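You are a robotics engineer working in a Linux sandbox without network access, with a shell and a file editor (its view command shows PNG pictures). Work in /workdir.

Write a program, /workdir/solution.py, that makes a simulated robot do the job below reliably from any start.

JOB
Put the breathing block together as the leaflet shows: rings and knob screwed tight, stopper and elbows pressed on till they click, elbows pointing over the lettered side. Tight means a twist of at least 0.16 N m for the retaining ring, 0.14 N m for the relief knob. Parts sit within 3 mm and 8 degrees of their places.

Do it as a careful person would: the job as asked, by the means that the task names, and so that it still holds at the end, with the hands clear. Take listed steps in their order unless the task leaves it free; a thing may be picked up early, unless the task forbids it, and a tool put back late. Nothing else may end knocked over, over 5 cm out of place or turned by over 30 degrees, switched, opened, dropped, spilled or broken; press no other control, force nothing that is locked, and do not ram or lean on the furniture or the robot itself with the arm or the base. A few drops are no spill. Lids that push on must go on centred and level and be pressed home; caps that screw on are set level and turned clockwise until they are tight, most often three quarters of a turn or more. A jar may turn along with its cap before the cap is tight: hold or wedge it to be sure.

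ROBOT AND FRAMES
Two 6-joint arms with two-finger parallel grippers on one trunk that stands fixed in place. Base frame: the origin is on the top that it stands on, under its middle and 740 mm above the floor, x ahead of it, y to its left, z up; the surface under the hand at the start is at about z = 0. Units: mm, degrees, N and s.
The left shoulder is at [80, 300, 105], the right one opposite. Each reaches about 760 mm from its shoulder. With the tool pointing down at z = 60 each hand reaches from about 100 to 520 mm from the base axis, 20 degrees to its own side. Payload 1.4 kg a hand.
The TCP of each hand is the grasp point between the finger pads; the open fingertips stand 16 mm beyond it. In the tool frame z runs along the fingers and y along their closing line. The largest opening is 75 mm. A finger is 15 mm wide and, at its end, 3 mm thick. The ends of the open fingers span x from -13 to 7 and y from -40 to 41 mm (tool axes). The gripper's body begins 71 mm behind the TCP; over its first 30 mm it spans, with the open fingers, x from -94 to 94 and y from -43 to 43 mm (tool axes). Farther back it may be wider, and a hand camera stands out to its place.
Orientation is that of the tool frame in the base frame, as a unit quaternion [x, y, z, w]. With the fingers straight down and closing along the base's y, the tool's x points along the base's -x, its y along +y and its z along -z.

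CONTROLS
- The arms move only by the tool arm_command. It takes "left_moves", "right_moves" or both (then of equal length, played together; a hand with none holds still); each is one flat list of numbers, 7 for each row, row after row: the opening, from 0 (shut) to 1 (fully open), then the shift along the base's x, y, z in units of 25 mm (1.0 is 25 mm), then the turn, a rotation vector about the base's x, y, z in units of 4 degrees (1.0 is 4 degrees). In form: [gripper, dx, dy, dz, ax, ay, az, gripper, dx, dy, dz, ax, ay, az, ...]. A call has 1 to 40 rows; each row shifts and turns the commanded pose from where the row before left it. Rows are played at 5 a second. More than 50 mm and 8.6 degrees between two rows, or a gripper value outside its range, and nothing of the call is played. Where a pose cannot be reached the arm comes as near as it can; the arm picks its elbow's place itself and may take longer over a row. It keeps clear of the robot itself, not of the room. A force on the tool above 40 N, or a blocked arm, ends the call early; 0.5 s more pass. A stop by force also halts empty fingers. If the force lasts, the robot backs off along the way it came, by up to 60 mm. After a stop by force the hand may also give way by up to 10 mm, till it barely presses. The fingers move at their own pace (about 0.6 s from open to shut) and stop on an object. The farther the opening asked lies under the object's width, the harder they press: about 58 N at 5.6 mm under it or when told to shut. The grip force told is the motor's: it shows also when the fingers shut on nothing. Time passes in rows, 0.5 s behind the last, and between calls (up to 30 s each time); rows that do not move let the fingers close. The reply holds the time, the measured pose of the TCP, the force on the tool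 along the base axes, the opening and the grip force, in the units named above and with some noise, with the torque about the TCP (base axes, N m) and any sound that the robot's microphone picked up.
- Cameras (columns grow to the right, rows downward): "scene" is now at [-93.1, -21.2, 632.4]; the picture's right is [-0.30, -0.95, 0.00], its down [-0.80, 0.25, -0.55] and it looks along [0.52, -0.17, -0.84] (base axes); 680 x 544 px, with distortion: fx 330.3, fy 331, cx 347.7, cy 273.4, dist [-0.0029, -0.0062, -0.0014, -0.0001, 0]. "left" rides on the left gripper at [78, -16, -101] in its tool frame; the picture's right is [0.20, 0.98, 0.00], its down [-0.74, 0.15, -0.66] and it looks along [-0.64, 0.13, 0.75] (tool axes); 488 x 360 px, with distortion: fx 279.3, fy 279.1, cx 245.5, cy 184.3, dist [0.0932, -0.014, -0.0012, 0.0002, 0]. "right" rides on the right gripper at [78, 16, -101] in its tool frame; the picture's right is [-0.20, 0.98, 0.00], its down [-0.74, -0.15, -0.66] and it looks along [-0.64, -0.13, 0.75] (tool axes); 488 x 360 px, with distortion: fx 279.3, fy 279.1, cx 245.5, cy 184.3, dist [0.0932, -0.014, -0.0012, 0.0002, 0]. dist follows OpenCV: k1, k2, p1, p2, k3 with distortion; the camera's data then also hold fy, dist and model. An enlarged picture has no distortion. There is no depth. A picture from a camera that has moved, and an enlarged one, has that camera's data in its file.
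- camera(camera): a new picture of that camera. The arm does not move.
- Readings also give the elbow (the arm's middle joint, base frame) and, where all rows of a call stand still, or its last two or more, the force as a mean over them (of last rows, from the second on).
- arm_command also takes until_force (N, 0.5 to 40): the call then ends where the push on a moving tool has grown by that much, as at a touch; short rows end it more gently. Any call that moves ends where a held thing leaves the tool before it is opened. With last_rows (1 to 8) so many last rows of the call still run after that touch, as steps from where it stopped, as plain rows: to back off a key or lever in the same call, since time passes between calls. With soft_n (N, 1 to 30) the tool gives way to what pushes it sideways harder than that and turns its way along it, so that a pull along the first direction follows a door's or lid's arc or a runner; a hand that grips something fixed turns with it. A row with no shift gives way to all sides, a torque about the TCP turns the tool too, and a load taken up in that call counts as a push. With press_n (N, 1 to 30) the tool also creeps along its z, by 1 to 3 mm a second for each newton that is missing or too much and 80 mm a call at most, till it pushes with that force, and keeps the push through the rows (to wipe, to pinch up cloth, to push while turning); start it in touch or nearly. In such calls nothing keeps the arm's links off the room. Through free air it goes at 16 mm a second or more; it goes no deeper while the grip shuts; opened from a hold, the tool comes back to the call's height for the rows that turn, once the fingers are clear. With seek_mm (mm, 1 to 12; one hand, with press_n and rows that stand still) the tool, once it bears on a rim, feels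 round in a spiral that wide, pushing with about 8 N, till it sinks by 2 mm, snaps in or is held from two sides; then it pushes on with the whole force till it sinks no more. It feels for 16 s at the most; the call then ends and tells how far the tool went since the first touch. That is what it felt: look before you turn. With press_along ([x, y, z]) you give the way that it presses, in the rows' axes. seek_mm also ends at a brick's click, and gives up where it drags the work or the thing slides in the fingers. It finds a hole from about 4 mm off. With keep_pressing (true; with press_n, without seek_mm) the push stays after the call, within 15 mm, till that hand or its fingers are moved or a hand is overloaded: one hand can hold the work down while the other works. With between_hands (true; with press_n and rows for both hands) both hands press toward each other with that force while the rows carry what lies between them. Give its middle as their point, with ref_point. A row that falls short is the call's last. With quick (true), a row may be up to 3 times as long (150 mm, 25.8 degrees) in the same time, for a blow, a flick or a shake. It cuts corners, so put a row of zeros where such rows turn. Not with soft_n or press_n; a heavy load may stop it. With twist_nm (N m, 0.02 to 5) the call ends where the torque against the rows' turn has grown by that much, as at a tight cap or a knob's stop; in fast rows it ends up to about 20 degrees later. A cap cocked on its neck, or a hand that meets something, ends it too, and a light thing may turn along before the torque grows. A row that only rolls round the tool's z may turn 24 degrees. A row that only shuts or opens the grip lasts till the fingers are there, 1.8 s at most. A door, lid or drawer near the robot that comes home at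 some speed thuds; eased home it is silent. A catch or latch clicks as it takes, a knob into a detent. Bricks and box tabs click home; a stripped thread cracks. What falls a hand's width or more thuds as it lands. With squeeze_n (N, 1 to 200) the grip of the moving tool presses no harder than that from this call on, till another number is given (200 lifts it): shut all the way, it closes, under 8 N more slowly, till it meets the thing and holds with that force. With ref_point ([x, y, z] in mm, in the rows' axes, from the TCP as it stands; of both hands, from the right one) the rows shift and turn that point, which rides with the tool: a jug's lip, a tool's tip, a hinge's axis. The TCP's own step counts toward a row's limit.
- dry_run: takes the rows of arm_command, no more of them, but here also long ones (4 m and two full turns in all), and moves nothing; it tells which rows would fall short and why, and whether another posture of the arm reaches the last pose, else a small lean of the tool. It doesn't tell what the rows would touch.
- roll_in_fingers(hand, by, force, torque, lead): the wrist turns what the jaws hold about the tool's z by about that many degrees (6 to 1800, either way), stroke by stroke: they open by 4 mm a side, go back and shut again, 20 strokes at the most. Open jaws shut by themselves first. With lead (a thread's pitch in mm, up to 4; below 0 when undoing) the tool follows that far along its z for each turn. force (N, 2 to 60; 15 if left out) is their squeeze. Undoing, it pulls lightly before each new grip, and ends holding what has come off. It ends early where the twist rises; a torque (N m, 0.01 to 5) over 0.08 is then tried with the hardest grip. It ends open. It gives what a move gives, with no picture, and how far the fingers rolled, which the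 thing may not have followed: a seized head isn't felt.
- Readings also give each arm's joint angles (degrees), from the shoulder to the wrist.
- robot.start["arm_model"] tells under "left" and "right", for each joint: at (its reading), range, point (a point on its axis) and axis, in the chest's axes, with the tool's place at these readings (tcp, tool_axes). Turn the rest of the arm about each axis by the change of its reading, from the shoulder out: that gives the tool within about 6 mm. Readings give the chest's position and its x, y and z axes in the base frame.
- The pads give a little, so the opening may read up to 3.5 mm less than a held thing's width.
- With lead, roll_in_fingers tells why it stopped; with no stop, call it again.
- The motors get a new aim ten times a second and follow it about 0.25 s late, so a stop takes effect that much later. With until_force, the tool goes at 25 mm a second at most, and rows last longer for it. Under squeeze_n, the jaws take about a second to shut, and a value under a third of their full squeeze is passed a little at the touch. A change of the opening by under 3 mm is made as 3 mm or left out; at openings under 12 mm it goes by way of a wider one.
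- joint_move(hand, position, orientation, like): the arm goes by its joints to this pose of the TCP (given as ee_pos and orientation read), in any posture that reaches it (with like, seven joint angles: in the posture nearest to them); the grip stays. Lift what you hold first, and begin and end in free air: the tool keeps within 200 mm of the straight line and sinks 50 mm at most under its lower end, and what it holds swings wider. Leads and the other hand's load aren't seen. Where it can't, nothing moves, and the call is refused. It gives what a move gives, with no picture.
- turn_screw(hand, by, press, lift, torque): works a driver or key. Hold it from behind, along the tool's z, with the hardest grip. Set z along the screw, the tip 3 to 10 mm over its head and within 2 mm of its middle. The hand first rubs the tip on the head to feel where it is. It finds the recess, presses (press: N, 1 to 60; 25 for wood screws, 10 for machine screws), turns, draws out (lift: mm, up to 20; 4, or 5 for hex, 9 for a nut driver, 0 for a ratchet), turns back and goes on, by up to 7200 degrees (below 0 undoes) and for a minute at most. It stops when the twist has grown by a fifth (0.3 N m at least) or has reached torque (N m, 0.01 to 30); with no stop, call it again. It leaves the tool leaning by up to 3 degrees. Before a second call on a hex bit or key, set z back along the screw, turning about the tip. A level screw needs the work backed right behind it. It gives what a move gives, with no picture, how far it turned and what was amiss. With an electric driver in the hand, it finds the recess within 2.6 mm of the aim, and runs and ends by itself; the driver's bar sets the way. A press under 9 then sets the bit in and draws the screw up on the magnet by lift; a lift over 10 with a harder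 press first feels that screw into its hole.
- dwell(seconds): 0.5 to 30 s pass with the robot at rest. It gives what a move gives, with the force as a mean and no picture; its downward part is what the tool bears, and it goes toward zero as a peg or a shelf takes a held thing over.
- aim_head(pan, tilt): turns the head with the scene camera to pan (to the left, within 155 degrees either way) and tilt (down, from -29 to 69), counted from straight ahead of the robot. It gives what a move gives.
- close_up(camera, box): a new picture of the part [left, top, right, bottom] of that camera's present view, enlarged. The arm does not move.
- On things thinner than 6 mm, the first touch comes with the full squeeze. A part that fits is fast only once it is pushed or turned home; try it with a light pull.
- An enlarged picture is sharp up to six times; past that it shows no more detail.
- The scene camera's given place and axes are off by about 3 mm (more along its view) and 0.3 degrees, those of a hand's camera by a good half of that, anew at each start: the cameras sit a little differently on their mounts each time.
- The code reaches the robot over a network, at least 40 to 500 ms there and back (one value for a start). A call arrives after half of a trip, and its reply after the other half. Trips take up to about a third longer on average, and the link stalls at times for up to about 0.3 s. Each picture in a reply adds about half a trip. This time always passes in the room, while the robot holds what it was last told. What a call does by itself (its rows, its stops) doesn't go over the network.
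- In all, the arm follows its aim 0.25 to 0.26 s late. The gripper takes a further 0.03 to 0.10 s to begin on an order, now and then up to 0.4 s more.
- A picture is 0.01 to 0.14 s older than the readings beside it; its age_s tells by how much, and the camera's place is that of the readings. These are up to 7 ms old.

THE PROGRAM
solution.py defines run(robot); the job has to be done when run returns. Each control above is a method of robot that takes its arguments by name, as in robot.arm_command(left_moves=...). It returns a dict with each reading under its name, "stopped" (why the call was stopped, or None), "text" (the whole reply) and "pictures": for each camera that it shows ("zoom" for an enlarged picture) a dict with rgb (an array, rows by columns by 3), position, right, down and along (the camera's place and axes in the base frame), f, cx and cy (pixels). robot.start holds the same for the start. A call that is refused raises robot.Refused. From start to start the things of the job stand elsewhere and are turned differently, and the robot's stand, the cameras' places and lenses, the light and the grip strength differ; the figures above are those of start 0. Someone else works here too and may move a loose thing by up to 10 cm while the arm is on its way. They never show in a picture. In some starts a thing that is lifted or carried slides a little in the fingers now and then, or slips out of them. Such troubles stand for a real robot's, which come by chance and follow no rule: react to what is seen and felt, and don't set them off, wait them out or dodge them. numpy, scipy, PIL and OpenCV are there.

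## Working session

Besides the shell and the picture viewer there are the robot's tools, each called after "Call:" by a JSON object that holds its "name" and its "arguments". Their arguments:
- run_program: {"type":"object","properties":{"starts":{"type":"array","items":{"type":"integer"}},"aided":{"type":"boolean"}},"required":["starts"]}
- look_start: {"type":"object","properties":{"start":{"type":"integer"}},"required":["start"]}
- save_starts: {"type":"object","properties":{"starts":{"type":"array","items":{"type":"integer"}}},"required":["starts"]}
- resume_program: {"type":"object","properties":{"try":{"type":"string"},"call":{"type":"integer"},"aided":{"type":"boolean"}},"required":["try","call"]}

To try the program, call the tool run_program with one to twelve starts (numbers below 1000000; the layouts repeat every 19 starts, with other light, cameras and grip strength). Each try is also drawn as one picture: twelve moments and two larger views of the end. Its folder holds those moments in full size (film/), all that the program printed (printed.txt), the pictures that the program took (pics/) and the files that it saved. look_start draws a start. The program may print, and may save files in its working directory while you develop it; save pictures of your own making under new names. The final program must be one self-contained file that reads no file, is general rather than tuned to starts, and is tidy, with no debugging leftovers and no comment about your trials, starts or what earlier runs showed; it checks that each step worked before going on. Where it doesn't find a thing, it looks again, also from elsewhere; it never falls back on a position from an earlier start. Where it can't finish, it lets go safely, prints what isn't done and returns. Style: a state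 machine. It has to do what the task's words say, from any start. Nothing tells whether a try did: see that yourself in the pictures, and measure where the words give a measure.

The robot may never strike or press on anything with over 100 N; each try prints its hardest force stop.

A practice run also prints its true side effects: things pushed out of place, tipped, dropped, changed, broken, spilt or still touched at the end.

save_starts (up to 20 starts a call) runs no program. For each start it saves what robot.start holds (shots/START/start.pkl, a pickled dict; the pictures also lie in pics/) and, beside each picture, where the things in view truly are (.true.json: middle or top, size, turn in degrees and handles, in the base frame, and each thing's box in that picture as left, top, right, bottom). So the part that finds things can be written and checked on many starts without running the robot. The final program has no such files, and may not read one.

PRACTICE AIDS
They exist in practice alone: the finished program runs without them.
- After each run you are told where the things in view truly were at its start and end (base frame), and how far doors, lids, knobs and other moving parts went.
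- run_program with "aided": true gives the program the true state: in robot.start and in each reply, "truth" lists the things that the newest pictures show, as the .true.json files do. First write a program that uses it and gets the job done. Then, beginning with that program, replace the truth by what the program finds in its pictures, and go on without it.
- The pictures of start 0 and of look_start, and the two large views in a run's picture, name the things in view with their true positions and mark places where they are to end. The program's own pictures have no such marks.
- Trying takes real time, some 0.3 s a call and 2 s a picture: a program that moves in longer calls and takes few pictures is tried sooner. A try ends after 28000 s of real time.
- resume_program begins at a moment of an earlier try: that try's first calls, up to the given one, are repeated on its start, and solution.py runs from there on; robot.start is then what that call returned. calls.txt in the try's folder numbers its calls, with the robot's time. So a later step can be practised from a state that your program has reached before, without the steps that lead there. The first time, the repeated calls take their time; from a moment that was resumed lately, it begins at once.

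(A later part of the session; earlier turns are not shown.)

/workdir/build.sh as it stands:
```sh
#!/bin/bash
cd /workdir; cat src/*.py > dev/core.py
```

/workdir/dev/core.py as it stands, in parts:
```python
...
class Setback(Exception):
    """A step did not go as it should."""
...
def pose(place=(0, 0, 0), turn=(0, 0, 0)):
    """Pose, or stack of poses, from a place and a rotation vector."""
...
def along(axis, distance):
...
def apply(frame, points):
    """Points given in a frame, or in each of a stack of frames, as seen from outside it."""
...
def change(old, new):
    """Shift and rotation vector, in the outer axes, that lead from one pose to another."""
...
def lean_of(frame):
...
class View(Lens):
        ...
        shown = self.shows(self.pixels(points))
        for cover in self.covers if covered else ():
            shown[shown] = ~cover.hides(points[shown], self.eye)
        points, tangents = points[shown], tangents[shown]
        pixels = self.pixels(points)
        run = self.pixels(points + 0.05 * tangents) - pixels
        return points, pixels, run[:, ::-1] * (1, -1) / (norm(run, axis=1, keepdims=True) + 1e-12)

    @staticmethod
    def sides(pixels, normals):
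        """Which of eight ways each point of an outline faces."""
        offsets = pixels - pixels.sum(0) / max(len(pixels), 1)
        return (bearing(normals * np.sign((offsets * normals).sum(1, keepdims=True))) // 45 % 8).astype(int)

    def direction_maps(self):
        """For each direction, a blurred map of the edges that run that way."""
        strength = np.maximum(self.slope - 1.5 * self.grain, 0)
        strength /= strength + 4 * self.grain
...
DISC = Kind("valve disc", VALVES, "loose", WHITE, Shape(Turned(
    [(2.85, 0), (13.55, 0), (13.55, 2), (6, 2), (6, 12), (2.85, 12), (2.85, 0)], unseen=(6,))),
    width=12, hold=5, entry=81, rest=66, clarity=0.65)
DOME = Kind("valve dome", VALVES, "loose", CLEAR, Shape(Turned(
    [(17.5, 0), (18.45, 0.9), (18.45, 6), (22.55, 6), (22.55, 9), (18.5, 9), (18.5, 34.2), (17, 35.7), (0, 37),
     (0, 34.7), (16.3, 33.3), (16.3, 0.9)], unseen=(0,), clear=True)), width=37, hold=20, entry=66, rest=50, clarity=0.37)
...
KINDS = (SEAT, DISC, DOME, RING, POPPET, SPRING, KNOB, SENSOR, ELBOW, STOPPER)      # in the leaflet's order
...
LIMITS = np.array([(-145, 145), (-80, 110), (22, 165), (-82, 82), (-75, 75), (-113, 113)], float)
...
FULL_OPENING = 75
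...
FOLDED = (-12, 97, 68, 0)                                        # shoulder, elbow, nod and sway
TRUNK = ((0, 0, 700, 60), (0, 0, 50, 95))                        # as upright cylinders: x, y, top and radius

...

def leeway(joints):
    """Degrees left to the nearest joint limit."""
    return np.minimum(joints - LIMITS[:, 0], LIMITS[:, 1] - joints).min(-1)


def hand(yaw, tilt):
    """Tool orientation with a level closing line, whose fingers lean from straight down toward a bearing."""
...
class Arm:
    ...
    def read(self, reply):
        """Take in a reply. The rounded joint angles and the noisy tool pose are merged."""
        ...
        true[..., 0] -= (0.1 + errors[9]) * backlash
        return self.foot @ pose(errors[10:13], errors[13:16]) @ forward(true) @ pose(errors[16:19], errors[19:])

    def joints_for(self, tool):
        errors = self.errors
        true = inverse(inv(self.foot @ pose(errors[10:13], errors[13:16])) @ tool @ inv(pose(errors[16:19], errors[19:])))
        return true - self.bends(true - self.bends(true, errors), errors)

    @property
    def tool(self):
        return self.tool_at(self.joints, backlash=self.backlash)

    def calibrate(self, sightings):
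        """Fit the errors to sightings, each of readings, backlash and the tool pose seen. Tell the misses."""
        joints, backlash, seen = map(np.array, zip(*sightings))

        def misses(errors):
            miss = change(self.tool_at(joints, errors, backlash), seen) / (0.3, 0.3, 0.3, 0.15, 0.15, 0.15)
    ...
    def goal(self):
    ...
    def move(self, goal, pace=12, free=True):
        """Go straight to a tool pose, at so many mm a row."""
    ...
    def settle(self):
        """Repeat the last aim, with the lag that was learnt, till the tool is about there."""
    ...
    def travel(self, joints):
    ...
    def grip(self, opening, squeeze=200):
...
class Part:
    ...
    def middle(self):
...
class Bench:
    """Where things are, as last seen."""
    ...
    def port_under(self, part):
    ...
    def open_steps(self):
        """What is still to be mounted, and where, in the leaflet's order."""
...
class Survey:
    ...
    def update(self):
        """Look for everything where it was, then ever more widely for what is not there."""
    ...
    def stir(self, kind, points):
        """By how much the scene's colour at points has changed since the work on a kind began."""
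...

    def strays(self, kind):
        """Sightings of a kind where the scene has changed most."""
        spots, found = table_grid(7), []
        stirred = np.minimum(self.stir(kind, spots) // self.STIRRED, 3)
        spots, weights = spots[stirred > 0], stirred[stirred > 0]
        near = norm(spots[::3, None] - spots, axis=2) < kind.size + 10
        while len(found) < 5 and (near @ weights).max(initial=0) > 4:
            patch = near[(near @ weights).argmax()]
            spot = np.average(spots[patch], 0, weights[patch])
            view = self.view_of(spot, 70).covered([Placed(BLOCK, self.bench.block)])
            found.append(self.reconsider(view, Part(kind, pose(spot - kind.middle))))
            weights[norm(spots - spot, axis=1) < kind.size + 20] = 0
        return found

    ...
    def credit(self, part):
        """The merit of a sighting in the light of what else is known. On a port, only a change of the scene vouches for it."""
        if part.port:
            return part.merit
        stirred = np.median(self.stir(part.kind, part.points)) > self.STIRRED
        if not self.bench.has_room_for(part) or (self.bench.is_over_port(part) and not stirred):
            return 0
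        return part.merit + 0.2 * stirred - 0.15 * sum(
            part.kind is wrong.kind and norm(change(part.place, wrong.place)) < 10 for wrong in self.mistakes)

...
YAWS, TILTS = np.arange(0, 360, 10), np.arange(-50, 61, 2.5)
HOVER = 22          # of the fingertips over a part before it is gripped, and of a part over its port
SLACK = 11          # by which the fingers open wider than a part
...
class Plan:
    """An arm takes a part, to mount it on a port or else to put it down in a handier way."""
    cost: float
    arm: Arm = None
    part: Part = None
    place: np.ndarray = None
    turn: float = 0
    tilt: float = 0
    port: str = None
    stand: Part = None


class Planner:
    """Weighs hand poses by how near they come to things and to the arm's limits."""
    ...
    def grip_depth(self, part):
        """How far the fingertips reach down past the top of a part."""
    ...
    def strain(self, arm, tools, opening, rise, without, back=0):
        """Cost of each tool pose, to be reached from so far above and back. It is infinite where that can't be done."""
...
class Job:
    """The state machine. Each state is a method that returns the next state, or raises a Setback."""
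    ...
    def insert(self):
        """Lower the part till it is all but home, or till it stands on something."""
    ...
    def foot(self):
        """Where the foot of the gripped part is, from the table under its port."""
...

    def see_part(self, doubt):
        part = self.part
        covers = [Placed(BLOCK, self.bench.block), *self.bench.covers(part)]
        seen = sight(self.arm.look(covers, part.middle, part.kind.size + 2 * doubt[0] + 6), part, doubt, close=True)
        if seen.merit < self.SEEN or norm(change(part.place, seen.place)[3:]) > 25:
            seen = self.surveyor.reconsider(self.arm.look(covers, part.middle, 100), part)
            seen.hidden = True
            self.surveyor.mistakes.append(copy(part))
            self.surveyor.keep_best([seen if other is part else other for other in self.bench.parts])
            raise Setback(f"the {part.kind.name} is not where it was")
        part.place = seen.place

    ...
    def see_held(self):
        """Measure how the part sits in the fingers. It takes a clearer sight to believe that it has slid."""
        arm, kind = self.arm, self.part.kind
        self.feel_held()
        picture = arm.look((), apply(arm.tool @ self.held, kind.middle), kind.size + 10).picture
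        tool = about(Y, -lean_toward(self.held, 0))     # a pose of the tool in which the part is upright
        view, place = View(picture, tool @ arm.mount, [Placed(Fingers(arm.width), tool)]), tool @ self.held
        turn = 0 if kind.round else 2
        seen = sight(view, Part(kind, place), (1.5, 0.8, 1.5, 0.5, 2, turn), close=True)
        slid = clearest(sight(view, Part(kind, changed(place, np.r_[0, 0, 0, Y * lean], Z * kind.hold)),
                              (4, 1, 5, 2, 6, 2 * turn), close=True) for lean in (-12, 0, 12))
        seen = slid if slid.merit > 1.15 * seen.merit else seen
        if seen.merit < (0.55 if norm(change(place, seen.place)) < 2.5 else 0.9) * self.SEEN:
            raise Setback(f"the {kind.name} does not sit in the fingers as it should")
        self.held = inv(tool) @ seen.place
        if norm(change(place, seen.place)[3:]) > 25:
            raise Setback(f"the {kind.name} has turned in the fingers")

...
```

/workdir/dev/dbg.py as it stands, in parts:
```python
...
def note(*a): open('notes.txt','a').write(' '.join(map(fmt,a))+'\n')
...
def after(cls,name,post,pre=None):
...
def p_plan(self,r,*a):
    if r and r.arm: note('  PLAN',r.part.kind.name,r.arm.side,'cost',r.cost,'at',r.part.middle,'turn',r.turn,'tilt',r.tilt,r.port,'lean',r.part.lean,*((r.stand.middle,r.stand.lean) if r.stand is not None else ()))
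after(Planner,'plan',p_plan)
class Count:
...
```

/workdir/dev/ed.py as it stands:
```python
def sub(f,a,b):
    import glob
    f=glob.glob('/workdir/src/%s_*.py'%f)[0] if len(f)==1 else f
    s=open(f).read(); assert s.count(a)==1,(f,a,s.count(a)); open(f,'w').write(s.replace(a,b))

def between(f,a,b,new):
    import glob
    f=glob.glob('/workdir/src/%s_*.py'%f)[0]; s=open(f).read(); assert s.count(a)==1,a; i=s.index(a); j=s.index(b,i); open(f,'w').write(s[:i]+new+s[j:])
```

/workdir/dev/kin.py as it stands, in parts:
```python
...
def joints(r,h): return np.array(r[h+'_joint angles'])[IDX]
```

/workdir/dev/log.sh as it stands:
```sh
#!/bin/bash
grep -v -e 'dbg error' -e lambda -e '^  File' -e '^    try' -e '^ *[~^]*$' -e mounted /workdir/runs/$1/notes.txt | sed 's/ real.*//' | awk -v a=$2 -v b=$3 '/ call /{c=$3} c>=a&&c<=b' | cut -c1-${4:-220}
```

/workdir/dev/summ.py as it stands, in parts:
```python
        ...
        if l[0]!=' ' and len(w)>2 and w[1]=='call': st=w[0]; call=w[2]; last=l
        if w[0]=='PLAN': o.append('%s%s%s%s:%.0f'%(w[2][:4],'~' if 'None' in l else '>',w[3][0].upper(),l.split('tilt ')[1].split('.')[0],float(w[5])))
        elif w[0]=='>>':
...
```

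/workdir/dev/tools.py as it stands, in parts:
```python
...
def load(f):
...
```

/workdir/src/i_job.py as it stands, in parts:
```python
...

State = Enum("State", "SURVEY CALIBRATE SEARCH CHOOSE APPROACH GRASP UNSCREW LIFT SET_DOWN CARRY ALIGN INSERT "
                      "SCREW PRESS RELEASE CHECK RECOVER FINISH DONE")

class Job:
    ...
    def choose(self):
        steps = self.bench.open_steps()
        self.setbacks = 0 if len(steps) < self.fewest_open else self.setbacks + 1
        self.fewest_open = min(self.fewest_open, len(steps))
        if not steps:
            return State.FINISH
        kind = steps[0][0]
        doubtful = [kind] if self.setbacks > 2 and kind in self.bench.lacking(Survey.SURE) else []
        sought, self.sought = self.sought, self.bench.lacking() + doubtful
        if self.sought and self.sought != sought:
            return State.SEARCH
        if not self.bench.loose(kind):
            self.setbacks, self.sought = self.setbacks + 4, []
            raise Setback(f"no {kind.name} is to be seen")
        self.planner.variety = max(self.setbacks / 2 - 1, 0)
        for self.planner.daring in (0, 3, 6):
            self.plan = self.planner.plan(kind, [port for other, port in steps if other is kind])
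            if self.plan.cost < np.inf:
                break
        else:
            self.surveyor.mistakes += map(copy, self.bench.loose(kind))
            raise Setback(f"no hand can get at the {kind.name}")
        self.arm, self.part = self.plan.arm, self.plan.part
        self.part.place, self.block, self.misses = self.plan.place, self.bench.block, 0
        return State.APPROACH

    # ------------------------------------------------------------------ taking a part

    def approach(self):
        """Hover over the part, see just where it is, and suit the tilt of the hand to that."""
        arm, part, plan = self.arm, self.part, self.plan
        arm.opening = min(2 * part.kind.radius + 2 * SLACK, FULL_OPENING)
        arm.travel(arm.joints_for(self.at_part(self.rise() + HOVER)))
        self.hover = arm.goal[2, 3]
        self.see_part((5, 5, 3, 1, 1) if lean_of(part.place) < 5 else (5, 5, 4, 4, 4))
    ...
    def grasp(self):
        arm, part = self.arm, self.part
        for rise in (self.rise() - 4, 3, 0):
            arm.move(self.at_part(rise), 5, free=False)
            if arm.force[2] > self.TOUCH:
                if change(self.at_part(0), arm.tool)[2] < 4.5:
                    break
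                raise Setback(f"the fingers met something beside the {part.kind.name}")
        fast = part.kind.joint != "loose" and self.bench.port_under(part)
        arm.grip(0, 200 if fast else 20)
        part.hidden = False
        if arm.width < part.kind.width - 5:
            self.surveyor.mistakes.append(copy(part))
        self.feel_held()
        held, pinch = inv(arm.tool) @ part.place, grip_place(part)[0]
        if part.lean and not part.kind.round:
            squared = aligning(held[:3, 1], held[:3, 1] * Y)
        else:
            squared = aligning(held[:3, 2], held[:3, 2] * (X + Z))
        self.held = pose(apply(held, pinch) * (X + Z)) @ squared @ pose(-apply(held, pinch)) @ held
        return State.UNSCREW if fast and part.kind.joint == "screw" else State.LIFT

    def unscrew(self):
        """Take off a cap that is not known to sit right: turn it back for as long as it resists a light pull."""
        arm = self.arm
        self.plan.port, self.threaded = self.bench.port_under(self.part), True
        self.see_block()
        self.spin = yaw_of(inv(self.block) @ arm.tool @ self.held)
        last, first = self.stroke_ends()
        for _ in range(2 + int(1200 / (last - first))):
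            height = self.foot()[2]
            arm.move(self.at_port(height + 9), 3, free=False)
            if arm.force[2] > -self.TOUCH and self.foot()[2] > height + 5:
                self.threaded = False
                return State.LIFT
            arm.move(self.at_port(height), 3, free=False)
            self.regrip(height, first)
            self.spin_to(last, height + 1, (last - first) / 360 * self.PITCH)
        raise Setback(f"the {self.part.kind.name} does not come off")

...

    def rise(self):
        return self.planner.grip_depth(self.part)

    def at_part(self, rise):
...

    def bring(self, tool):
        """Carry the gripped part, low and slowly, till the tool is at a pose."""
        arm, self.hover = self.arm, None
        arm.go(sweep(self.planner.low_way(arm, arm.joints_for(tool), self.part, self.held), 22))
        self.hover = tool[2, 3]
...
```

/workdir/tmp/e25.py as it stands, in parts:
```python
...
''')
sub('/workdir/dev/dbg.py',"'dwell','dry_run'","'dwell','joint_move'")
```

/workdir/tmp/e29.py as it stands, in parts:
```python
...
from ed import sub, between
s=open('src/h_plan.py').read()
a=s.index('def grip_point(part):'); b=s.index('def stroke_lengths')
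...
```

```bash
cd /workdir && dev/log.sh 028_start33 302 345 260 | tail -n +9 | head -48; sed -n '300,303p;315,325p' runs/028_start33/calls.txt | cut -c1-200; ls runs/028_start33/film
```

```text
    miss [-1.8 5.5 9.6] z 40.27 F [0.3 2.6 3.2] w 35.90  
    miss [-1.5 5.4 9.1] z 38.32 F [-1.4 2.7 2.3] w 35.90  
    miss [-1.8 5.5 10.6] z 38.27 F [-0.1 2.9 2.3] w 35.90  
    miss [-1.8 5.5 12.1] z 38.27 F [0.6 2.7 2.5] w 35.90  
    miss [-2.8 5.6 11.2] z 35.89 F [0.6 3.7 2.6] w 35.90  
    miss [-2.2 5.5 11.2] z 34.37 F [-0.7 3.1 3.0] w 35.90  
    miss [-2.1 5.3 11.5] z 33.21 F [-1.2 2.0 3.0] w 35.90  
    miss [-2.6 6.0 12.0] z 33.72 F [0.1 1.2 1.9] w 45.90  
>> TEXT right hand out of reach, approached as far as the arm can: row 1 (row 1: the arm would meet the robot's body; short by 5.0 mm and 0.0 degrees)
    miss [-0.1 0.0 0.0] z 35.30 F [0.3 -0.3 -2.3] w 45.90 the arm fell short 
>> SET_DOWN: the arm fell short
RECOVER call 317 t 696.30
SURVEY call 317 t 696.30
>> TEXT right hand out of reach, approached as far as the arm can: row 5 (row 5: the arm would meet the robot's body; short by 10.0 mm and 2.0 degrees)
    miss [-0.2 -0.0 0.0] z 105.40 F [1.0 -1.2 -1.4] w 45.90 the arm fell short 
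>> SURVEY: the arm fell short
RECOVER call 318 t 698.30
SURVEY call 318 t 698.30
>> TEXT right hand out of reach, approached as far as the arm can: row 3 (row 3: the arm would meet the robot's body; short by 22.0 mm and 4.0 degrees)
    miss [0.2 0.0 -0.0] z 139.00 F [0.8 -0.9 -1.8] w 45.90 the arm fell short 
>> SURVEY: the arm fell short
RECOVER call 319 t 699.90
SURVEY call 319 t 699.90
>> TEXT right hand out of reach, approached as far as the arm can: row 3 (row 3: the arm would meet the robot's body; short by 25.0 mm and 5.0 degrees)
    miss [0.2 0.0 -0.0] z 173.50 F [2.0 -1.2 -1.5] w 45.90 the arm fell short 
>> SURVEY: the arm fell short
RECOVER call 320 t 701.50
SURVEY call 320 t 701.50
>> TEXT right hand out of reach, approached as far as the arm can: row 3 (row 3: the arm would meet the robot's body; short by 21.0 mm and 5.0 degrees)
    miss [-0.2 -0.0 0.0] z 199.65 F [2.0 -1.2 -1.7] w 45.90 the arm fell short 
>> SURVEY: the arm fell short
RECOVER call 321 t 703.00
SURVEY call 321 t 703.00
>> TEXT right hand out of reach, approached as far as the arm can: row 3 (row 3: the arm would meet the robot's body; short by 23.0 mm and 5.0 degrees)
    miss [-0.2 -0.0 0.0] z 218.11 F [0.0 -1.3 -2.7] w 45.90 the arm fell short 
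>> SURVEY: the arm fell short
RECOVER call 322 t 704.60
SURVEY call 322 t 704.60
>> TEXT right hand out of reach, approached as far as the arm can: row 3 (row 3: the arm would meet the robot's body; short by 26.0 mm and 5.0 degrees)
    miss [0.0 0.0 -0.0] z 233.23 F [1.6 -0.4 -2.5] w 45.90 the arm fell short 
>> SURVEY: the arm fell short
RECOVER call 323 t 706.10
SURVEY call 323 t 706.10
>> TEXT right hand out of reach, approached as far as the arm can: row 3 (row 3: the arm would meet the robot's body; short by 27.0 mm and 5.0 degrees)
    miss [0.2 0.0 -0.0] z 244.83 F [0.5 -0.6 -1.8] w 45.90 the arm fell short 
>> SURVEY: the arm fell short
RECOVER call 324 t 707.80
SURVEY call 324 t 707.80
300 661.8 s close_up
301 665.0 s arm_command
302 666.3 s arm_command
303 676.0 s arm_command
315 693.0 s arm_command
316 695.1 s arm_command
317 696.3 s arm_command
318 698.3 s arm_command
319 699.9 s arm_command
320 701.5 s arm_command
321 703.0 s arm_command
322 704.6 s arm_command
323 706.1 s arm_command
324 707.8 s arm_command
325 709.4 s arm_command
00_0s.png
01_20s.png
02_90s.png
03_121s.png
04_151s.png
05_195s.png
06_257s.png
07_312s.png
08_383s.png
09_468s.png
10_646s.png
11_741s.png
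```

```bash
cd /workdir && cp -r src tmp/src_028 && grep -n 'leeway' src/*.py | cut -c1-170 && python3 - <<'E'
import sys,re; sys.path.insert(0,'dev')
from ed import sub, between
sub('e','''def leeway(joints):
    """Degrees left to the nearest joint limit."""
    return np.minimum(joints - LIMITS[:, 0], LIMITS[:, 1] - joints).min(-1)


''','')
sub('e','''    @property
    def tool(self):''','''    def leeway(self, joints):
        """Degrees left to the nearest joint limit, or till the arm swings too near to the trunk."""
        to_limits = np.minimum(joints - LIMITS[:, 0], LIMITS[:, 1] - joints).min(-1)
        return np.minimum(to_limits, INWARD + self.outward * joints[..., 0])

    @property
    def tool(self):''')
sub('e','''TRUNK = (''','''INWARD = 70                                                      # farthest swing toward the other arm
TRUNK = (''')
s=open('src/h_plan.py').read().replace('leeway(','arm.leeway('); open('src/h_plan.py','w').write(s)
sub('h','''        room = np.minimum(arm.leeway(joints), arm.leeway(arm.joints_for(along(Z, rise) @ tools @ along(Z, -back))))
''','''        raised = arm.joints_for(along(Z, rise) @ tools @ along(Z, -back))
        room = np.minimum(arm.leeway(joints), arm.leeway(raised))
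''')
sub('g','part.merit + 0.2 * stirred','part.merit + 0.3 * stirred')
sub('i','''        if seen.merit < self.SEEN or norm(change(part.place, seen.place)[3:]) > 25:
''','''        if not self.believable(seen, part.place) or norm(change(part.place, seen.place)[3:]) > 25:
''')
sub('i','''        if seen.merit < (0.55 if norm(change(place, seen.place)) < 2.5 else 0.9) * self.SEEN:
''','''        if not self.believable(seen, place, 0.9):
''')
sub('i','''    def see_part(self, doubt):''','''    def believable(self, seen, expected, share=1.0):
        """Whether a close look is clear enough. Less is asked of one that finds the part just where it was expected."""
        return seen.merit > share * self.SEEN * (0.6 if norm(change(expected, seen.place)) < 2.5 else 1)

    def see_part(self, doubt):''')
E
./build.sh; cat tmp/sv8.out | tail -20; python3 tmp/mer.py 2>&1 | cut -c1-150
```

```text
src/e_arm.py:42:def leeway(joints):
src/h_plan.py:97:        room = np.minimum(leeway(joints), leeway(arm.joints_for(along(Z, rise) @ tools @ along(Z, -back))))
src/h_plan.py:224:        able = np.flatnonzero((leeway(joints) > 3) & (tools[:, 2, 3] > 125))
src/h_plan.py:239:            if leeway(lifted).min() > 1 and min(self.bench.distance(points, [part]).min(), points[..., 2].min() - 8) > 15:
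028_start36 14s 16 min 0.87 [] []
028_start33 19s 16 min 0.88 [] [('flow sensor', 90)]
028_start31 16s 16 min 0.78 [] []
('block', '') 1965 med 0.44 0.19(1) 0.20(3) 0.21(0) 0.22(1) 0.22(1) 0.22(0) 0.23(0)
('check', 'disc') 77 med 0.91 0.78(0) 0.80(1) 0.80(0) 0.81(0) 0.82(0) 0.83(1) 0.83(1)
('check', 'dome') 65 med 1.09 0.73(2) 0.75(1) 0.76(1) 0.81(0) 0.82(1) 0.83(1) 0.84(1)
('check', 'elbow') 49 med 1.01 0.71(1) 0.72(2) 0.82(0) 0.82(0) 0.85(1) 0.85(0) 0.85(2)
('check', 'knob') 24 med 1.10 0.95(0) 0.99(1) 1.00(0) 1.03(1) 1.06(1) 1.06(1) 1.07(0)
('check', 'poppet') 24 med 1.08 0.81(1) 0.84(1) 0.92(1) 0.93(0) 0.94(0) 0.95(0) 1.01(0)
('check', 'ring') 48 med 0.90 0.73(1) 0.73(1) 0.74(0) 0.75(1) 0.76(1) 0.77(1) 0.77(1)
('check', 'seat') 83 med 1.02 0.84(0) 0.85(1) 0.86(0) 0.88(1) 0.88(0) 0.88(1) 0.88(0)
('check', 'sensor') 48 med 1.09 0.86(1) 0.92(1) 0.93(1) 0.93(1) 0.95(1) 0.96(1) 0.96(1)
('check', 'spring') 24 med 1.18 0.98(1) 0.99(1) 1.04(1) 1.08(1) 1.12(1) 1.13(1) 1.14(1)
('check', 'stopper') 23 med 1.02 0.81(1) 0.91(0) 0.92(1) 0.94(0) 0.95(1) 0.96(1) 0.96(1)
('held', 'disc') 340 med 0.91 0.68(170) 0.68(1) 0.70(167) 0.70(0) 0.70(0) 0.71(170) 0.71(170)
('held', 'dome') 323 med 0.93 0.38(0) 0.39(0) 0.40(0) 0.41(0) 0.42(0) 0.42(0) 0.44(0)
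('held', 'elbow') 238 med 0.99 0.62(0) 0.67(1) 0.68(0) 0.68(1) 0.69(0) 0.69(0) 0.69(1)
('held', 'knob') 108 med 1.22 0.99(0) 1.01(0) 1.03(0) 1.07(170) 1.07(0) 1.08(172) 1.08(0)
('held', 'poppet') 101 med 1.19 0.79(1) 0.94(0) 0.95(0) 0.98(1) 0.99(0) 0.99(0) 1.02(1)
('held', 'ring') 212 med 0.97 0.70(0) 0.74(1) 0.75(0) 0.77(0) 0.77(0) 0.77(0) 0.78(0)
('held', 'seat') 347 med 0.93 0.60(0) 0.61(0) 0.62(0) 0.66(0) 0.67(0) 0.67(0) 0.68(0)
('held', 'sensor') 211 med 1.12 0.86(1) 0.89(1) 0.94(165) 0.94(165) 0.94(1) 0.95(1) 0.96(165)
('held', 'spring') 124 med 1.13 0.79(0) 0.83(0) 0.83(0) 0.83(0) 0.83(0) 0.84(0) 0.84(0)
('held', 'stopper') 172 med 1.00 0.73(3) 0.74(167) 0.74(0) 0.77(0) 0.78(0) 0.79(0) 0.79(0)
('part', 'disc') 274 med 0.86 0.00(0) 0.00(0) 0.00(0) 0.04(17) 0.06(5) 0.08(12) 0.09(2)
('part', 'dome') 267 med 0.98 0.06(14) 0.09(10) 0.11(2) 0.12(12) 0.13(17) 0.14(14) 0.15(8)
('part', 'elbow') 133 med 0.93 0.03(16) 0.06(11) 0.19(18) 0.64(4) 0.65(1) 0.67(4) 0.69(0)
('part', 'knob') 62 med 1.13 0.94(1) 0.96(2) 0.98(0) 0.99(1) 1.00(3) 1.02(2) 1.02(2)
('part', 'poppet') 54 med 1.14 0.91(3) 0.93(3) 0.93(1) 0.98(2) 0.98(1) 1.00(3) 1.01(3)
('part', 'ring') 134 med 1.00 0.21(3) 0.22(4) 0.22(3) 0.35(2) 0.67(1) 0.68(1) 0.70(3)
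('part', 'seat') 217 med 1.09 0.04(10) 0.06(17) 0.07(16) 0.10(13) 0.11(4) 0.55(2) 0.55(1)
('part', 'sensor') 111 med 1.12 0.02(14) 0.76(2) 0.79(1) 0.81(1) 0.82(6) 0.83(1) 0.84(1)
('part', 'spring') 50 med 1.00 0.73(1) 0.74(1) 0.78(1) 0.79(0) 0.81(1) 0.82(7) 0.86(4)
('part', 'stopper') 68 med 0.89 0.61(1) 0.61(5) 0.61(1) 0.68(1) 0.69(1) 0.69(1) 0.70(0)
```

```bash
cd /workdir && timeout 560 python3 tmp/pl1.py | cut -c1-330; cat tmp/sv8.out | wc -l; grep -v ' 16 min .* \[\] ' tmp/sv8.out
```

```text
0 6s seat>R10:1 seat>R15:1 disc>R15:1 disc>R22:5 dome>R12:1 dome>R12:1 ring>R7:3 ring>R10:4 popp>R27:4 spri>R12:4 knob>R-10:8 sens>R12:2 sens>R17:2 elbo>R17:5 elbo>R25:6 stop>R20:2
1 12s seat>R7:1 seat>L12:2 disc>R7:1 disc>R10:1 dome>R10:1 dome>L15:2 ring>R5:3 ring>R20:5 popp>R15:1 spri>R17:1 knob>R10:4 sens>R12:1 sens>L20:5 elbo>R12:1 elbo~L12:8 elbo>R12:2 stop_R47:40 stop~R-35:13 stop>R10:1
2 9s seat>R10:1 seat>L20:2 disc>R12:1 disc>L22:5 dome>R12:1 dome>L22:2 ring>R7:3 ring>L25:8 popp>L12:1 spri>L12:1 knob>R12:4 sens>L17:2 sens>R12:2 elbo~R22:9 elbo>R12:2 elbo~L30:12 elbo>R17:4 stop>R12:1
3 9s seat>R17:1 seat>R7:2 disc>R17:5 disc>R42:10 dome>R12:1 dome>R20:2 ring>R2:6 ring>R27:8 popp>R22:5 spri>R12:2 knob>R27:6 sens>R20:2 sens>L20:3 elbo~R37:10 elbo>R10:3 elbo~L-5:11 elbo>L27:3 stop~R52:11 stop>R7:1
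4 10s seat>R12:1 seat>L7:1 disc>R12:1 disc>L7:2 dome>L7:1 dome>R15:1 ring>L5:3 ring>R7:3 popp>L15:1 spri>L17:1 knob>R22:7 sens>R10:1 sens~L50:16 sens>L5:1 elbo>R10:2 elbo>L15:2 stop>R12:2
5 10s seat>L12:1 seat>R15:2 disc>L12:1 disc>R15:1 dome>R12:1 dome>L17:1 ring>R5:3 ring>L17:6 popp>L15:2 spri>L12:2 knob>R10:3 sens>R12:1 sens~L47:16 sens>L12:1 elbo>L15:1 elbo>R17:2 stop>R5:2
6 6s seat>R10:1 seat>R12:2 disc>R10:1 disc>L15:2 dome>R10:1 dome>R15:1 ring>R5:3 ring>R22:6 popp>L20:1 spri>L20:2 knob>R5:3 sens>R10:1 sens>L25:3 elbo>R5:3 elbo>L27:4 stop>R10:2
7 6s seat>R7:1 seat>R10:1 disc>R10:1 disc>R20:2 dome>R10:1 dome>R12:1 ring>R7:3 ring>R12:4 popp>R15:1 spri>R10:1 knob>R10:4 sens>R12:1 sens>R15:2 elbo>R15:3 elbo>L35:6 stop>R12:2
8 7s seat>L10:1 seat>R12:1 disc>L10:0 disc>R12:1 dome>L10:1 dome>R12:1 ring>L5:3 ring>R7:4 popp>L20:2 spri>L20:2 knob>R7:4 sens>L10:1 sens>R15:2 elbo>R10:2 elbo>L7:2 stop>R10:1
9 8s seat>R12:1 seat>L15:1 disc>R12:1 disc>L15:1 dome>R15:1 dome>L15:1 ring>R10:4 ring>L15:5 popp>L10:2 spri>L10:3 knob>R7:3 sens>R10:1 sens>L12:1 elbo>L15:2 elbo>R10:3 stop>R2:2
10 13s seat>R12:1 seat>L17:1 disc>R10:0 disc>L17:1 dome>R12:1 dome>R15:1 ring>R7:3 ring>L17:6 popp>R25:2 spri>L37:7 knob>R7:3 sens>L10:1 sens>R10:1 elbo~R7:8 elbo>R10:1 elbo~L17:10 elbo>R20:2 stop_R5:32 stop~R50:11 stop>R7:1
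11 7s seat>R12:1 seat>L15:2 disc>R12:1 disc>L17:1 dome>R12:1 dome>L17:1 ring>R5:4 ring>L17:6 popp>L25:3 spri>L25:3 knob>R10:3 sens>L10:1 sens>R10:1 elbo>L12:1 elbo>R15:2 stop>R7:1
12 7s seat>R10:1 seat>L10:1 disc>R10:1 disc>L12:2 dome>R10:1 dome>L15:2 ring>R5:3 ring>L10:5 popp>L17:2 spri>L15:2 knob>R10:3 sens>L12:1 sens>R10:1 elbo>R10:2 elbo>L15:4 stop>R7:1
13 14s seat>L10:1 seat>R10:1 disc>R10:1 disc>L12:2 dome>R12:1 dome>L12:1 ring>R2:3 ring>L5:4 popp_L22:44 popp~L50:19 popp>L7:1 spri>L10:1 knob>R7:5 sens>L10:1 sens~R47:18 sens>R12:1 elbo>L7:3 elbo~R7:8 elbo>R15:2 stop>R12:1
14 12s seat>R10:1 seat>R7:1 disc>R10:0 disc>R17:3 dome>R10:1 dome>R10:1 ring>R7:3 ring>R12:4 popp>R15:1 spri>R30:4 knob>R7:3 sens>R10:2 sens~L47:17 sens>R10:1 elbo>R12:3 elbo~R12:8 elbo>R10:2 stop>R10:2
15 6s seat>R10:1 seat>R10:1 disc>R10:0 disc>R10:1 dome>R10:1 dome>R12:1 ring>R5:3 ring>R7:3 popp>R15:3 spri>R17:4 knob>R-7:5 sens>R7:1 sens>R10:1 elbo>R15:4 elbo>R27:8 stop>R10:1
16 9s seat>R10:1 seat>L17:2 disc>R10:0 disc>R10:1 dome>R10:1 dome>R12:1 ring>R7:3 ring>R15:4 popp>R12:1 spri>R20:2 knob>R7:3 sens>R10:1 sens>R32:5 elbo>R32:6 elbo~R12:8 elbo>R7:2 stop~R0:11 stop>R10:1
17 8s seat>L10:1 seat>R17:2 disc>L12:1 disc>R17:4 dome>L10:1 dome>R20:2 ring>L7:3 ring>R20:7 popp>L15:2 spri>L15:1 knob>R20:6 sens>R10:2 sens>L25:3 elbo>L10:2 elbo~R10:9 elbo>R12:2 stop>R12:1
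18 8s seat>R10:1 seat>L15:2 disc>R10:1 disc>L17:1 dome>R12:1 dome>L17:1 ring>R15:5 ring>R22:8 popp>R27:4 spri>R35:8 knob>R7:3 sens>R10:1 sens>L10:2 elbo>L15:2 elbo>R10:3 stop>R10:1
6
```

```bash
cd /workdir && cat tmp/pl3.py; python3 dev/mont.py tmp/m.png 3 runs/028_start19/ov/069.jpg $(ls runs/028_start22/ov/*.jpg | sed -n '62p;70p'); python3 dev/summ.py 028_start22 | cut -c1-1200;  python3 dev/summ.py 028_start26 | cut -c1-1200
```

```text
import sys; sys.path.insert(0,'dev'); sys.path.insert(0,'tmp')
from pl1 import *
B=benches(); rng=np.random.default_rng(int(sys.argv[1])); only=sys.argv[2:]
def settle(kind,place,level):
    st=[s for s in kind.stances('fallen')+kind.stances('upright')]
    if not Part(kind,place).lean: return place
    best=min(st,key=lambda s:norm(change(s,place)[3:]) if not kind.round else norm(s[:3,2]-place[:3,2]))
    P=pose(apply(place,kind.middle))@best@pose(-kind.middle)
    return kind.grounded(P,level)
for ki,kind in enumerate(KINDS):
  if only and str(ki) not in only: continue
  sts=[s for s in kind.stances('fallen') if abs(s[1,1]-1)<0.02 or abs(s[0,0]-1)<1e-6]
  seen=set()
  for st in sts:
    key=tuple(np.round(st[2,:3],2))
    if key in seen: continue
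    seen.add(key)
    for rep in range(3):
      s=sorted(B)[rng.integers(len(B))]
      j=Job(R); b=j.bench; b.block,b.trays,b.leaflet,ps=B[s]; b.parts=[Part(KINDS[k],P,m,port) for k,P,m,port in ps]
      for k2 in KINDS[:ki]:
        for p,port in zip(b.loose(k2),k2.ports): p.port=port
      if len(kind.ports)>1: b.loose(kind)[rng.integers(2)].port=kind.ports[rng.integers(2)]
      b.set_block(b.block)
      part=b.loose(kind)[0]; spot=part.middle*(1,1,0)
      part.place=kind.grounded(pose(spot,Z*rng.uniform(0,360))@st@pose(-kind.middle),b.ground(spot))
      o=[]; t0=time.time(); L=part.lean
      for it in range(5):
        ports=[q for kk,q in b.open_steps() if kk is kind]
        for j.planner.daring in (0,3,6):
            p=j.planner.plan(kind,ports)
            if p.cost<np.inf: break
        if p.cost==np.inf: o.append('!!!NO'); break
        extra=''
        if p.stand is not None and not p.stand.lean:
            t=p.tilt+lean_toward(p.place,yaw_of(p.place)+p.turn); extra='(put %d)'%wrapped(t)
        o.append('%s%s%d%s:%.0f%s'%(">" if p.port else "_" if p.stand.lean else "~",p.arm.side[0].upper(),p.tilt,extra,p.cost,'*'*(j.planner.daring//3)))
        if p.port: break
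        part.place=settle(kind,p.stand.place,b.ground(p.stand.middle))
      print('%-15s lean %4d/%3d bench %2d %2ds'%(kind.name,L,lean_of(st),s,time.time()-t0),' '.join(o),flush=True)
028_start22 FINISH call 458 t 1341.30 real 2221 cpu 879 mb 437 
   seat>R12:1 seat>R17:1 disc>R20:5 <!129 INJECT valve disc [305.5 -167.4 194.7]> THUD <!129 CARRY: dropped> disc>R12:3 disc>R42:10 dome>R12:1 dome>R20:2 <!250 LIFT: stopped in row 6 (right hand): held thing left tool; commanded pose is now measured one> dome>R20:2 <!271 INJECT valve dome [398.3 -162.5 192.7]> THUD <!271 CARRY: dropped> dome~R-17:51 [part 0.20 #70 d13] <!344 APPROACH: valve dome is not where it was> dome~R17:52 [part 0.51 #76 d10] [part 0.43 #78] ! dome~R12:51 [part 0.53 #84] [part 0.46 #86] ! dome~R15:51 [part 0.49 #93 d12] ! dome~L60:41 [part 0.78 #99 d14] [part 0.15 #101] ! dome~L60:39 [part 0.52 #107 d14] [part 0.35 #109] ! dome~R15:53 [part 0.54 #116] <!427 GRASP: fingers are 0 mm apart, which does not fit valve dome> dome~R60:14 [part 0.32 #123] <!440 APPROACH: valve dome is not where it was> dome~L60:40 [part 0.38 #130 d10] ! <!458 Not done: valve dome on INSP valve port.> ! ! ! ! ! ! ! ! ! !
028_start26 FINISH call 401 t 899.10 real 1288 cpu 285 mb 455 
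   seat>R12:1 seat>R10:1 disc>R10:1 disc>R22:2 <!159 INJECT valve disc [334.5 -282.5 200.0]> <!159 CARRY: dropped> disc>L-50:inf disc>L-50:inf disc>L-50:inf <!172 CHOOSE: no hand can get at valve disc> disc>L-50:inf disc>L-50:inf disc>L-50:inf ! disc~R-2:54 [held 1.05 #44 d4] THUD <!222 SET_DOWN: stopped in row 37 (right hand): held thing left tool; commanded pose is now measured one> disc>R10:2 dome>R10:1 dome>R15:1 <!306 INJECT valve dome [414.2 -203.4 129.6]> <!306 CARRY: dropped> dome~L60:9 [part 0.35 #76] <!320 APPROACH: valve dome is not where it was> dome>L-50:inf dome~R37:38 dome>R12:1 <!401 Not done: retaining ring on INSP valve port.> ! ! ! ! ! ! ! ! !
```

View /workdir/tmp/m.png

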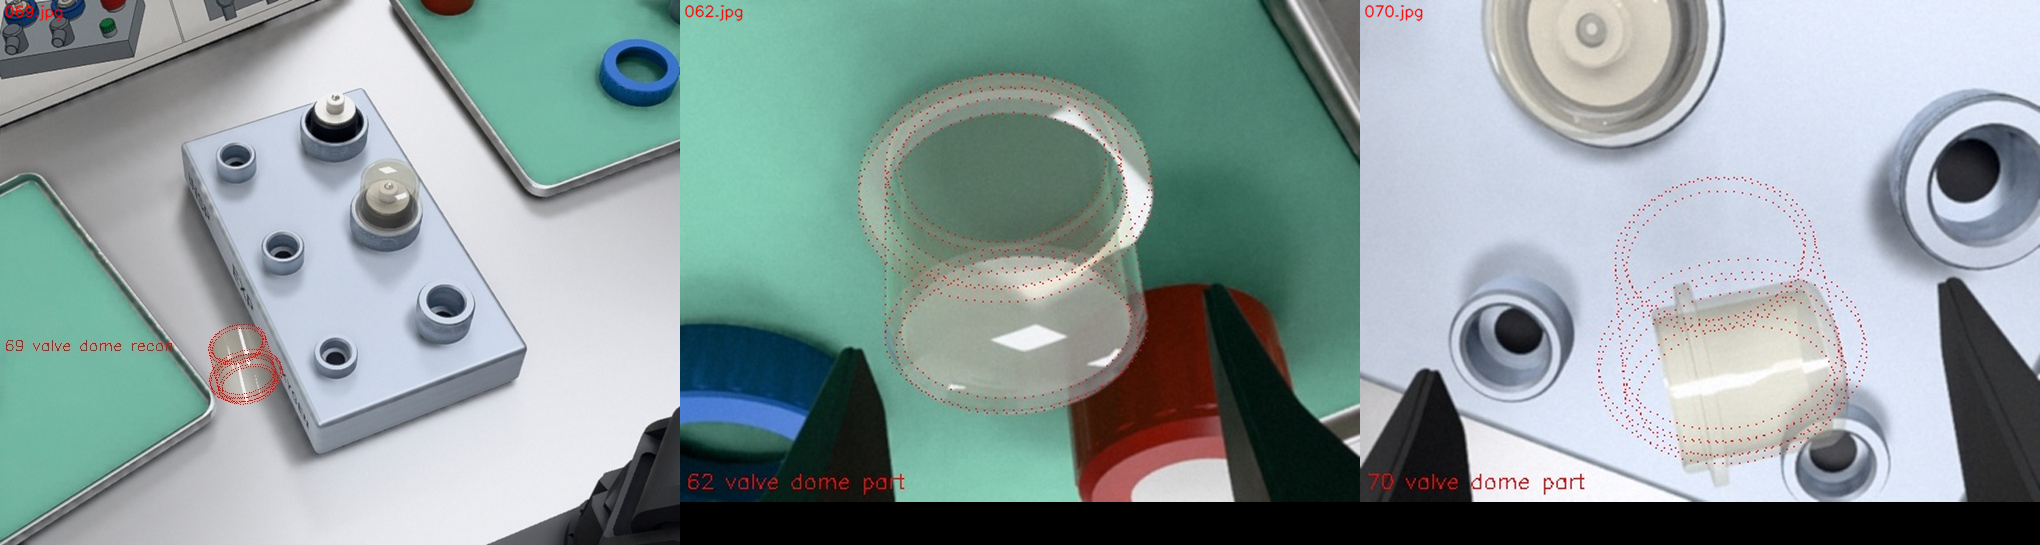

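```bash
cd /workdir && python3 - <<'E'
import sys,re; sys.path.insert(0,'dev')
from ed import sub, between
sub('h','''    stand: Part = None

''','''    stand: Part = None
    opening: float = None       # given if the part is only pinched as it lies

''')
sub('h','''    @staticmethod
    def askew_cost(''','''    def straddle(self, part, turn, tilt):
        """The tool pose, or a row of them, with the whole of a part midway between the fingers, and its width there."""
        across = apply(inv(self.grasp(part, turn, 0)), part.points)[:, 1]
        return self.grasp(part, turn, tilt) @ along(Y, (across.min() + across.max()) / 2), np.ptp(across)

    def pinch(self, part):
        """The best way to take hold of a part across any of its narrow sides."""
        best = Plan(np.inf)
        for arm, turn, slack in product(self.arms, YAWS, (SLACK, 2 * SLACK)):
            tools, width = self.straddle(part, turn, TILTS)
            skew = width - min(self.straddle(part, turn + step, 0)[1] for step in (-15, 0, 15))
            costs = sum(self.strain(arm, tools, opening, self.grip_depth(part) + HOVER, [part])
                        for opening in (width + slack, 0)) + (TILTS / 25) ** 2 + 2 * skew + 100 / slack
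            if width + slack < FULL_OPENING and costs.min() < best.cost:
                best = Plan(costs.min(), arm, part, part.place, turn, TILTS[costs.argmin()], opening=width + slack)
        return best

    @staticmethod
    def askew_cost(''')
sub('i','''"SURVEY CALIBRATE SEARCH CHOOSE APPROACH GRASP UNSCREW LIFT SET_DOWN CARRY ALIGN INSERT "
                      "SCREW''','''"SURVEY CALIBRATE SEARCH CHOOSE APPROACH GRASP PINCH UNSCREW LIFT SET_DOWN CARRY ALIGN "
                      "INSERT SCREW''')
between('i','''        self.planner.variety = max(''','''    # ------------------------------------------------------------------ taking a part''','''        self.plan = self.best_plan(kind, [port for other, port in steps if other is kind])
        self.arm, self.part = self.plan.arm, self.plan.part
        self.part.place, self.block, self.misses = self.plan.place, self.bench.block, 0
        return State.PINCH if self.plan.opening else State.APPROACH

''')
sub('i','''    def rise(self):''','''    def best_plan(self, kind, ports):
        """A proper grip, with ever less room if need be. Where there is none, or it keeps failing, a mere pinch."""
        planner, loose = self.planner, self.bench.loose(kind)
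        planner.variety = max(self.setbacks / 2 - 1, 0)
        for planner.daring in (0, 3, 6):
            plan = planner.plan(kind, ports)
            awkward = [part for part in loose if not self.bench.port_under(part)
                       and (plan.cost == np.inf or self.surveyor.is_puzzling(part))]
            for choice in (*map(planner.pinch, awkward), plan):
                if choice.cost < np.inf:
                    return choice
        self.surveyor.mistakes += map(copy, loose)
        raise Setback(f"no hand can get at the {kind.name}")

    def rise(self):''')
sub('i','''        for rise in (self.rise() - 4, 3, 0):
            arm.move(self.at_part(rise), 5, free=False)
            if arm.force[2] > self.TOUCH:
                if change(self.at_part(0), arm.tool)[2] < 4.5:
                    break
                raise Setback(f"the fingers met something beside the {part.kind.name}")
''','''        self.reach_down(self.at_part(0))
''')
sub('i','''    def unscrew(self):''','''    def pinch(self):
        """Take a part just as it lies, to put it down in the open."""
        arm, part, plan = self.arm, self.part, self.plan
        tool, arm.opening = self.planner.straddle(part, plan.turn, plan.tilt)[0], plan.opening
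        self.surveyor.mistakes.append(copy(part))
        arm.travel(arm.joints_for(along(Z, self.rise() + HOVER) @ tool))
        self.hover = arm.goal[2, 3]
        arm.settle()
        self.reach_down(tool)
        arm.grip(0, 20)
        self.held = inv(arm.tool) @ part.place
        return State.RECOVER

    def unscrew(self):''')
sub('i','''    def bring(self, tool):''','''    def reach_down(self, tool):
        """Lower the open fingers round the part, till the tool is at a pose or all but there."""
        for rise in (self.rise() - 4, 3, 0):
            self.arm.move(along(Z, rise) @ tool, 5, free=False)
            if self.arm.force[2] > self.TOUCH:
                if change(tool, self.arm.tool)[2] < 4.5:
                    break
                raise Setback(f"the fingers met something beside the {self.part.kind.name}")

    def bring(self, tool):''')
sub('g','''    def strays(self, kind):''','''    def is_stirred(self, part):
        return np.median(self.stir(part.kind, part.points)) > self.STIRRED

    def is_puzzling(self, part):
        """Whether something has come to lie there that the hand has failed on twice since it last pinched at it."""
        failures = sum(wrong.kind is part.kind and norm(wrong.middle - part.middle) < 25 for wrong in self.mistakes)
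        return failures % 3 == 2 and self.is_stirred(part)

    def strays(self, kind):''')
sub('g','''        stirred = np.median(self.stir(part.kind, part.points)) > self.STIRRED
''','''        stirred = self.is_stirred(part)
''')
sub('/workdir/dev/dbg.py',"after(Planner,'plan',p_plan)","after(Job,'best_plan',p_plan)")
sub('/workdir/dev/dbg.py',"'lean',r.part.lean,","'lean',r.part.lean,*(('PINCH',r.opening) if r.opening else ()),")
sub('/workdir/dev/summ.py',"'~' if 'None' in l else","'^' if 'PINCH' in l else '~' if 'None' in l else")
E
cat dev/ed.py; ./build.sh; sed -n '/def choose/,/def approach/p' src/i_job.py; cat tmp/sv8.out | wc -l; ps aux | grep sv8 | head -2
```

```text
def sub(f,a,b):
    import glob
    f=glob.glob('/workdir/src/%s_*.py'%f)[0] if len(f)==1 else f
    s=open(f).read(); assert s.count(a)==1,(f,a,s.count(a)); open(f,'w').write(s.replace(a,b))

def between(f,a,b,new):
    import glob
    f=glob.glob('/workdir/src/%s_*.py'%f)[0]; s=open(f).read(); assert s.count(a)==1,a; i=s.index(a); j=s.index(b,i); open(f,'w').write(s[:i]+new+s[j:])
    def choose(self):
        steps = self.bench.open_steps()
        self.setbacks = 0 if len(steps) < self.fewest_open else self.setbacks + 1
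        self.fewest_open = min(self.fewest_open, len(steps))
        if not steps:
            return State.FINISH
        kind = steps[0][0]
        doubtful = [kind] if self.setbacks > 2 and kind in self.bench.lacking(Survey.SURE) else []
        sought, self.sought = self.sought, self.bench.lacking() + doubtful
        if self.sought and self.sought != sought:
            return State.SEARCH
        if not self.bench.loose(kind):
            self.setbacks, self.sought = self.setbacks + 4, []
            raise Setback(f"no {kind.name} is to be seen")
        self.plan = self.best_plan(kind, [port for other, port in steps if other is kind])
        self.arm, self.part = self.plan.arm, self.plan.part
        self.part.place, self.block, self.misses = self.plan.place, self.bench.block, 0
        return State.PINCH if self.plan.opening else State.APPROACH

    # ------------------------------------------------------------------ taking a part

    def approach(self):
9
agent     8441  0.0  0.0   4320  2644 ?        S    08:11   0:00 grep sv8
```

```bash
cd /workdir && cat > tmp/pn1.py <<'E'
import sys; sys.path.insert(0,'dev'); sys.path.insert(0,'tmp')
from pl1 import *
for run,kind,near in (('028_start19',DOME,(251,-143)),('028_start22',DOME,(346,-127)),('028_start26',DISC,None)):
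    BEN=pickle.load(open('runs/%s/bench.pkl'%run,'rb')); n=0
    for B in BEN:
        j=Job(R); b=j.bench; b.block,b.trays,b.leaflet,ps=B; b.parts=[Part(KINDS[k],P,m,port) for k,P,m,port in ps]
        L=b.loose(kind)
        if len(L)==1 and b.open_steps()[0][0] is kind and (near is None or norm(L[0].middle[:2]-near)<20) and n<4:
            n+=1
            for j.planner.daring in (0,3,6):
                t=time.process_time(); p=j.planner.pinch(L[0]); q=j.planner.plan(kind,[b.open_steps()[0][1]])
                print(run,L[0].middle.round(),round(lean_of(L[0].place)),j.planner.daring,'pinch %.1f'%p.cost,p.turn,p.tilt,p.opening,'plan %.1f'%q.cost,'%.1fs'%(time.process_time()-t))
                if p.cost<np.inf: break
E
python3 tmp/pn1.py
cat > dev/inject3.py <<'E'
"""Practice only: lets each kind go once, and skips what is given up."""
from inject2 import *
SKIP=set()
_open=Bench.open_steps; _lack=Bench.lacking
Bench.open_steps=lambda s:[x for x in _open(s) if x not in SKIP]
Bench.lacking=lambda s,m=0:[k for k in _lack(s,m) if not any(x[0] is k for x in SKIP) or not s.loose(k) and any(x[0] is k for x in s.open_steps())]
_fin=Job.finish
def finish(self):
    st=self.bench.open_steps()
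    if not st or self.bench.block is None: return _fin(self)
    k,p=st[0]; note('>> GIVEUP',k.name); SKIP.update(x for x in st if x[1]==p); self.setbacks=0; self.sought=[]
    return State.RECOVER
Job.finish=finish
E
cat > solution.py <<'E'
import sys; sys.path.insert(0,'/workdir/dev')
from inject3 import *
LEFT.update({k:1 for k in KINDS})
E
sleep 420; cat tmp/sv8.out | wc -l; grep -v ' 16 min .* \[\] ' tmp/sv8.out
```

```text
028_start19 [ 252. -144.   21.] 100 0 pinch 8.0 90 -5.0 62.33689356702911 plan inf 1.2s
028_start19 [ 251. -143.   23.] 20 0 pinch 6.8 80 0.0 70.03899953276812 plan 7.1 3.1s
028_start19 [ 252. -144.   21.] 100 0 pinch 8.0 90 -5.0 62.38301211321212 plan inf 1.2s
028_start19 [ 251. -143.   23.] 20 0 pinch 6.9 80 0.0 70.01952745664579 plan 7.2 3.1s
028_start26 [428.  88.  14.] 1 0 pinch 5.2 340 12.5 49.03443721009194 plan 1.9 1.3s
028_start26 [1002. -741.    8.] 127 0 pinch inf 0 0 None plan inf 0.6s
028_start26 [1002. -741.    8.] 127 3 pinch inf 0 0 None plan inf 0.6s
028_start26 [1002. -741.    8.] 127 6 pinch inf 0 0 None plan inf 0.5s
028_start26 [ 998. -738.    8.] 138 0 pinch inf 0 0 None plan inf 0.6s
028_start26 [ 998. -738.    8.] 138 3 pinch inf 0 0 None plan inf 0.6s
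028_start26 [ 998. -738.    8.] 138 6 pinch inf 0 0 None plan inf 0.7s
028_start26 [ 998. -738.    8.] 138 0 pinch inf 0 0 None plan inf 0.6s
028_start26 [ 998. -738.    8.] 138 3 pinch inf 0 0 None plan inf 0.5s
028_start26 [ 998. -738.    8.] 138 6 pinch inf 0 0 None plan inf 0.6s
23
027_start67 94s 15 min 0.91 [('flow sensor', 1.04), ('hose elbow', 1.02)] [('port stopper', 90)]
027_start54 20s 15 min 0.86 [('port stopper', 0.62)] []
025_start56 95s 16 min 0.66 [('hose elbow', 0.94)] [('hose elbow', 162)]
```

```bash
cd /workdir && python3 - <<'E'
import sys,re; sys.path.insert(0,'dev')
from ed import sub, between
sub('f','''        """Whether a loose part could lie there: not in the robot, nor behind the leaflet."""''','''        """Whether a loose part could lie there: not in the robot, nor far out of reach, nor behind the leaflet."""''')
sub('f','''        return all(norm(part.middle[:2] - foot[:2, 3]) > 70 for foot in (pose(), *self.feet))''','''        return 70 < min(norm(part.middle[:2] - foot[:2, 3]) for foot in (pose(), *self.feet)) < 760''')
E
./build.sh; for r in 027_start67 027_start54 025_start56; do grep -m2 '^  block \[' runs/$r/notes.txt | cut -c1-250; ls runs/$r/pics | head -12 | grep png | tr '\n' ' '; echo; done; python3 dev/mont.py tmp/m.png 3 $(ls runs/027_start67/pics/*zoom.png | head -3) $(ls runs/027_start54/pics/*zoom.png | head -3)
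```

```text
  block [320.4 -136.3] -90.98 2 True views 3 weak [('port stopper', 0.91, 90, None)] lack []
  block [320.4 -136.3] -90.98 2 True views 3 weak [('port stopper', 0.88, 90, None)] lack []
000_left.png 000_right.png 000_scene.png 008_scene.png 009_zoom.png 011_zoom.png 
  block [250.7 -214.7] -92.02 2 True views 12 weak [('port stopper', 0.62, 52, None)] lack []
  block [250.7 -214.7] -92.01 2 True views 3 weak [('port stopper', 0.62, 52, None)] lack []
000_left.png 000_right.png 000_scene.png 008_scene.png 009_zoom.png 011_zoom.png 
  block [334.5 -136.1] -78.69 2 True views 3 weak [] lack []
  block [334.4 -136.1] -78.70 2 True views 3 weak [] lack []
000_left.png 000_right.png 000_scene.png 008_scene.png 011_scene.png 012_zoom.png 
```

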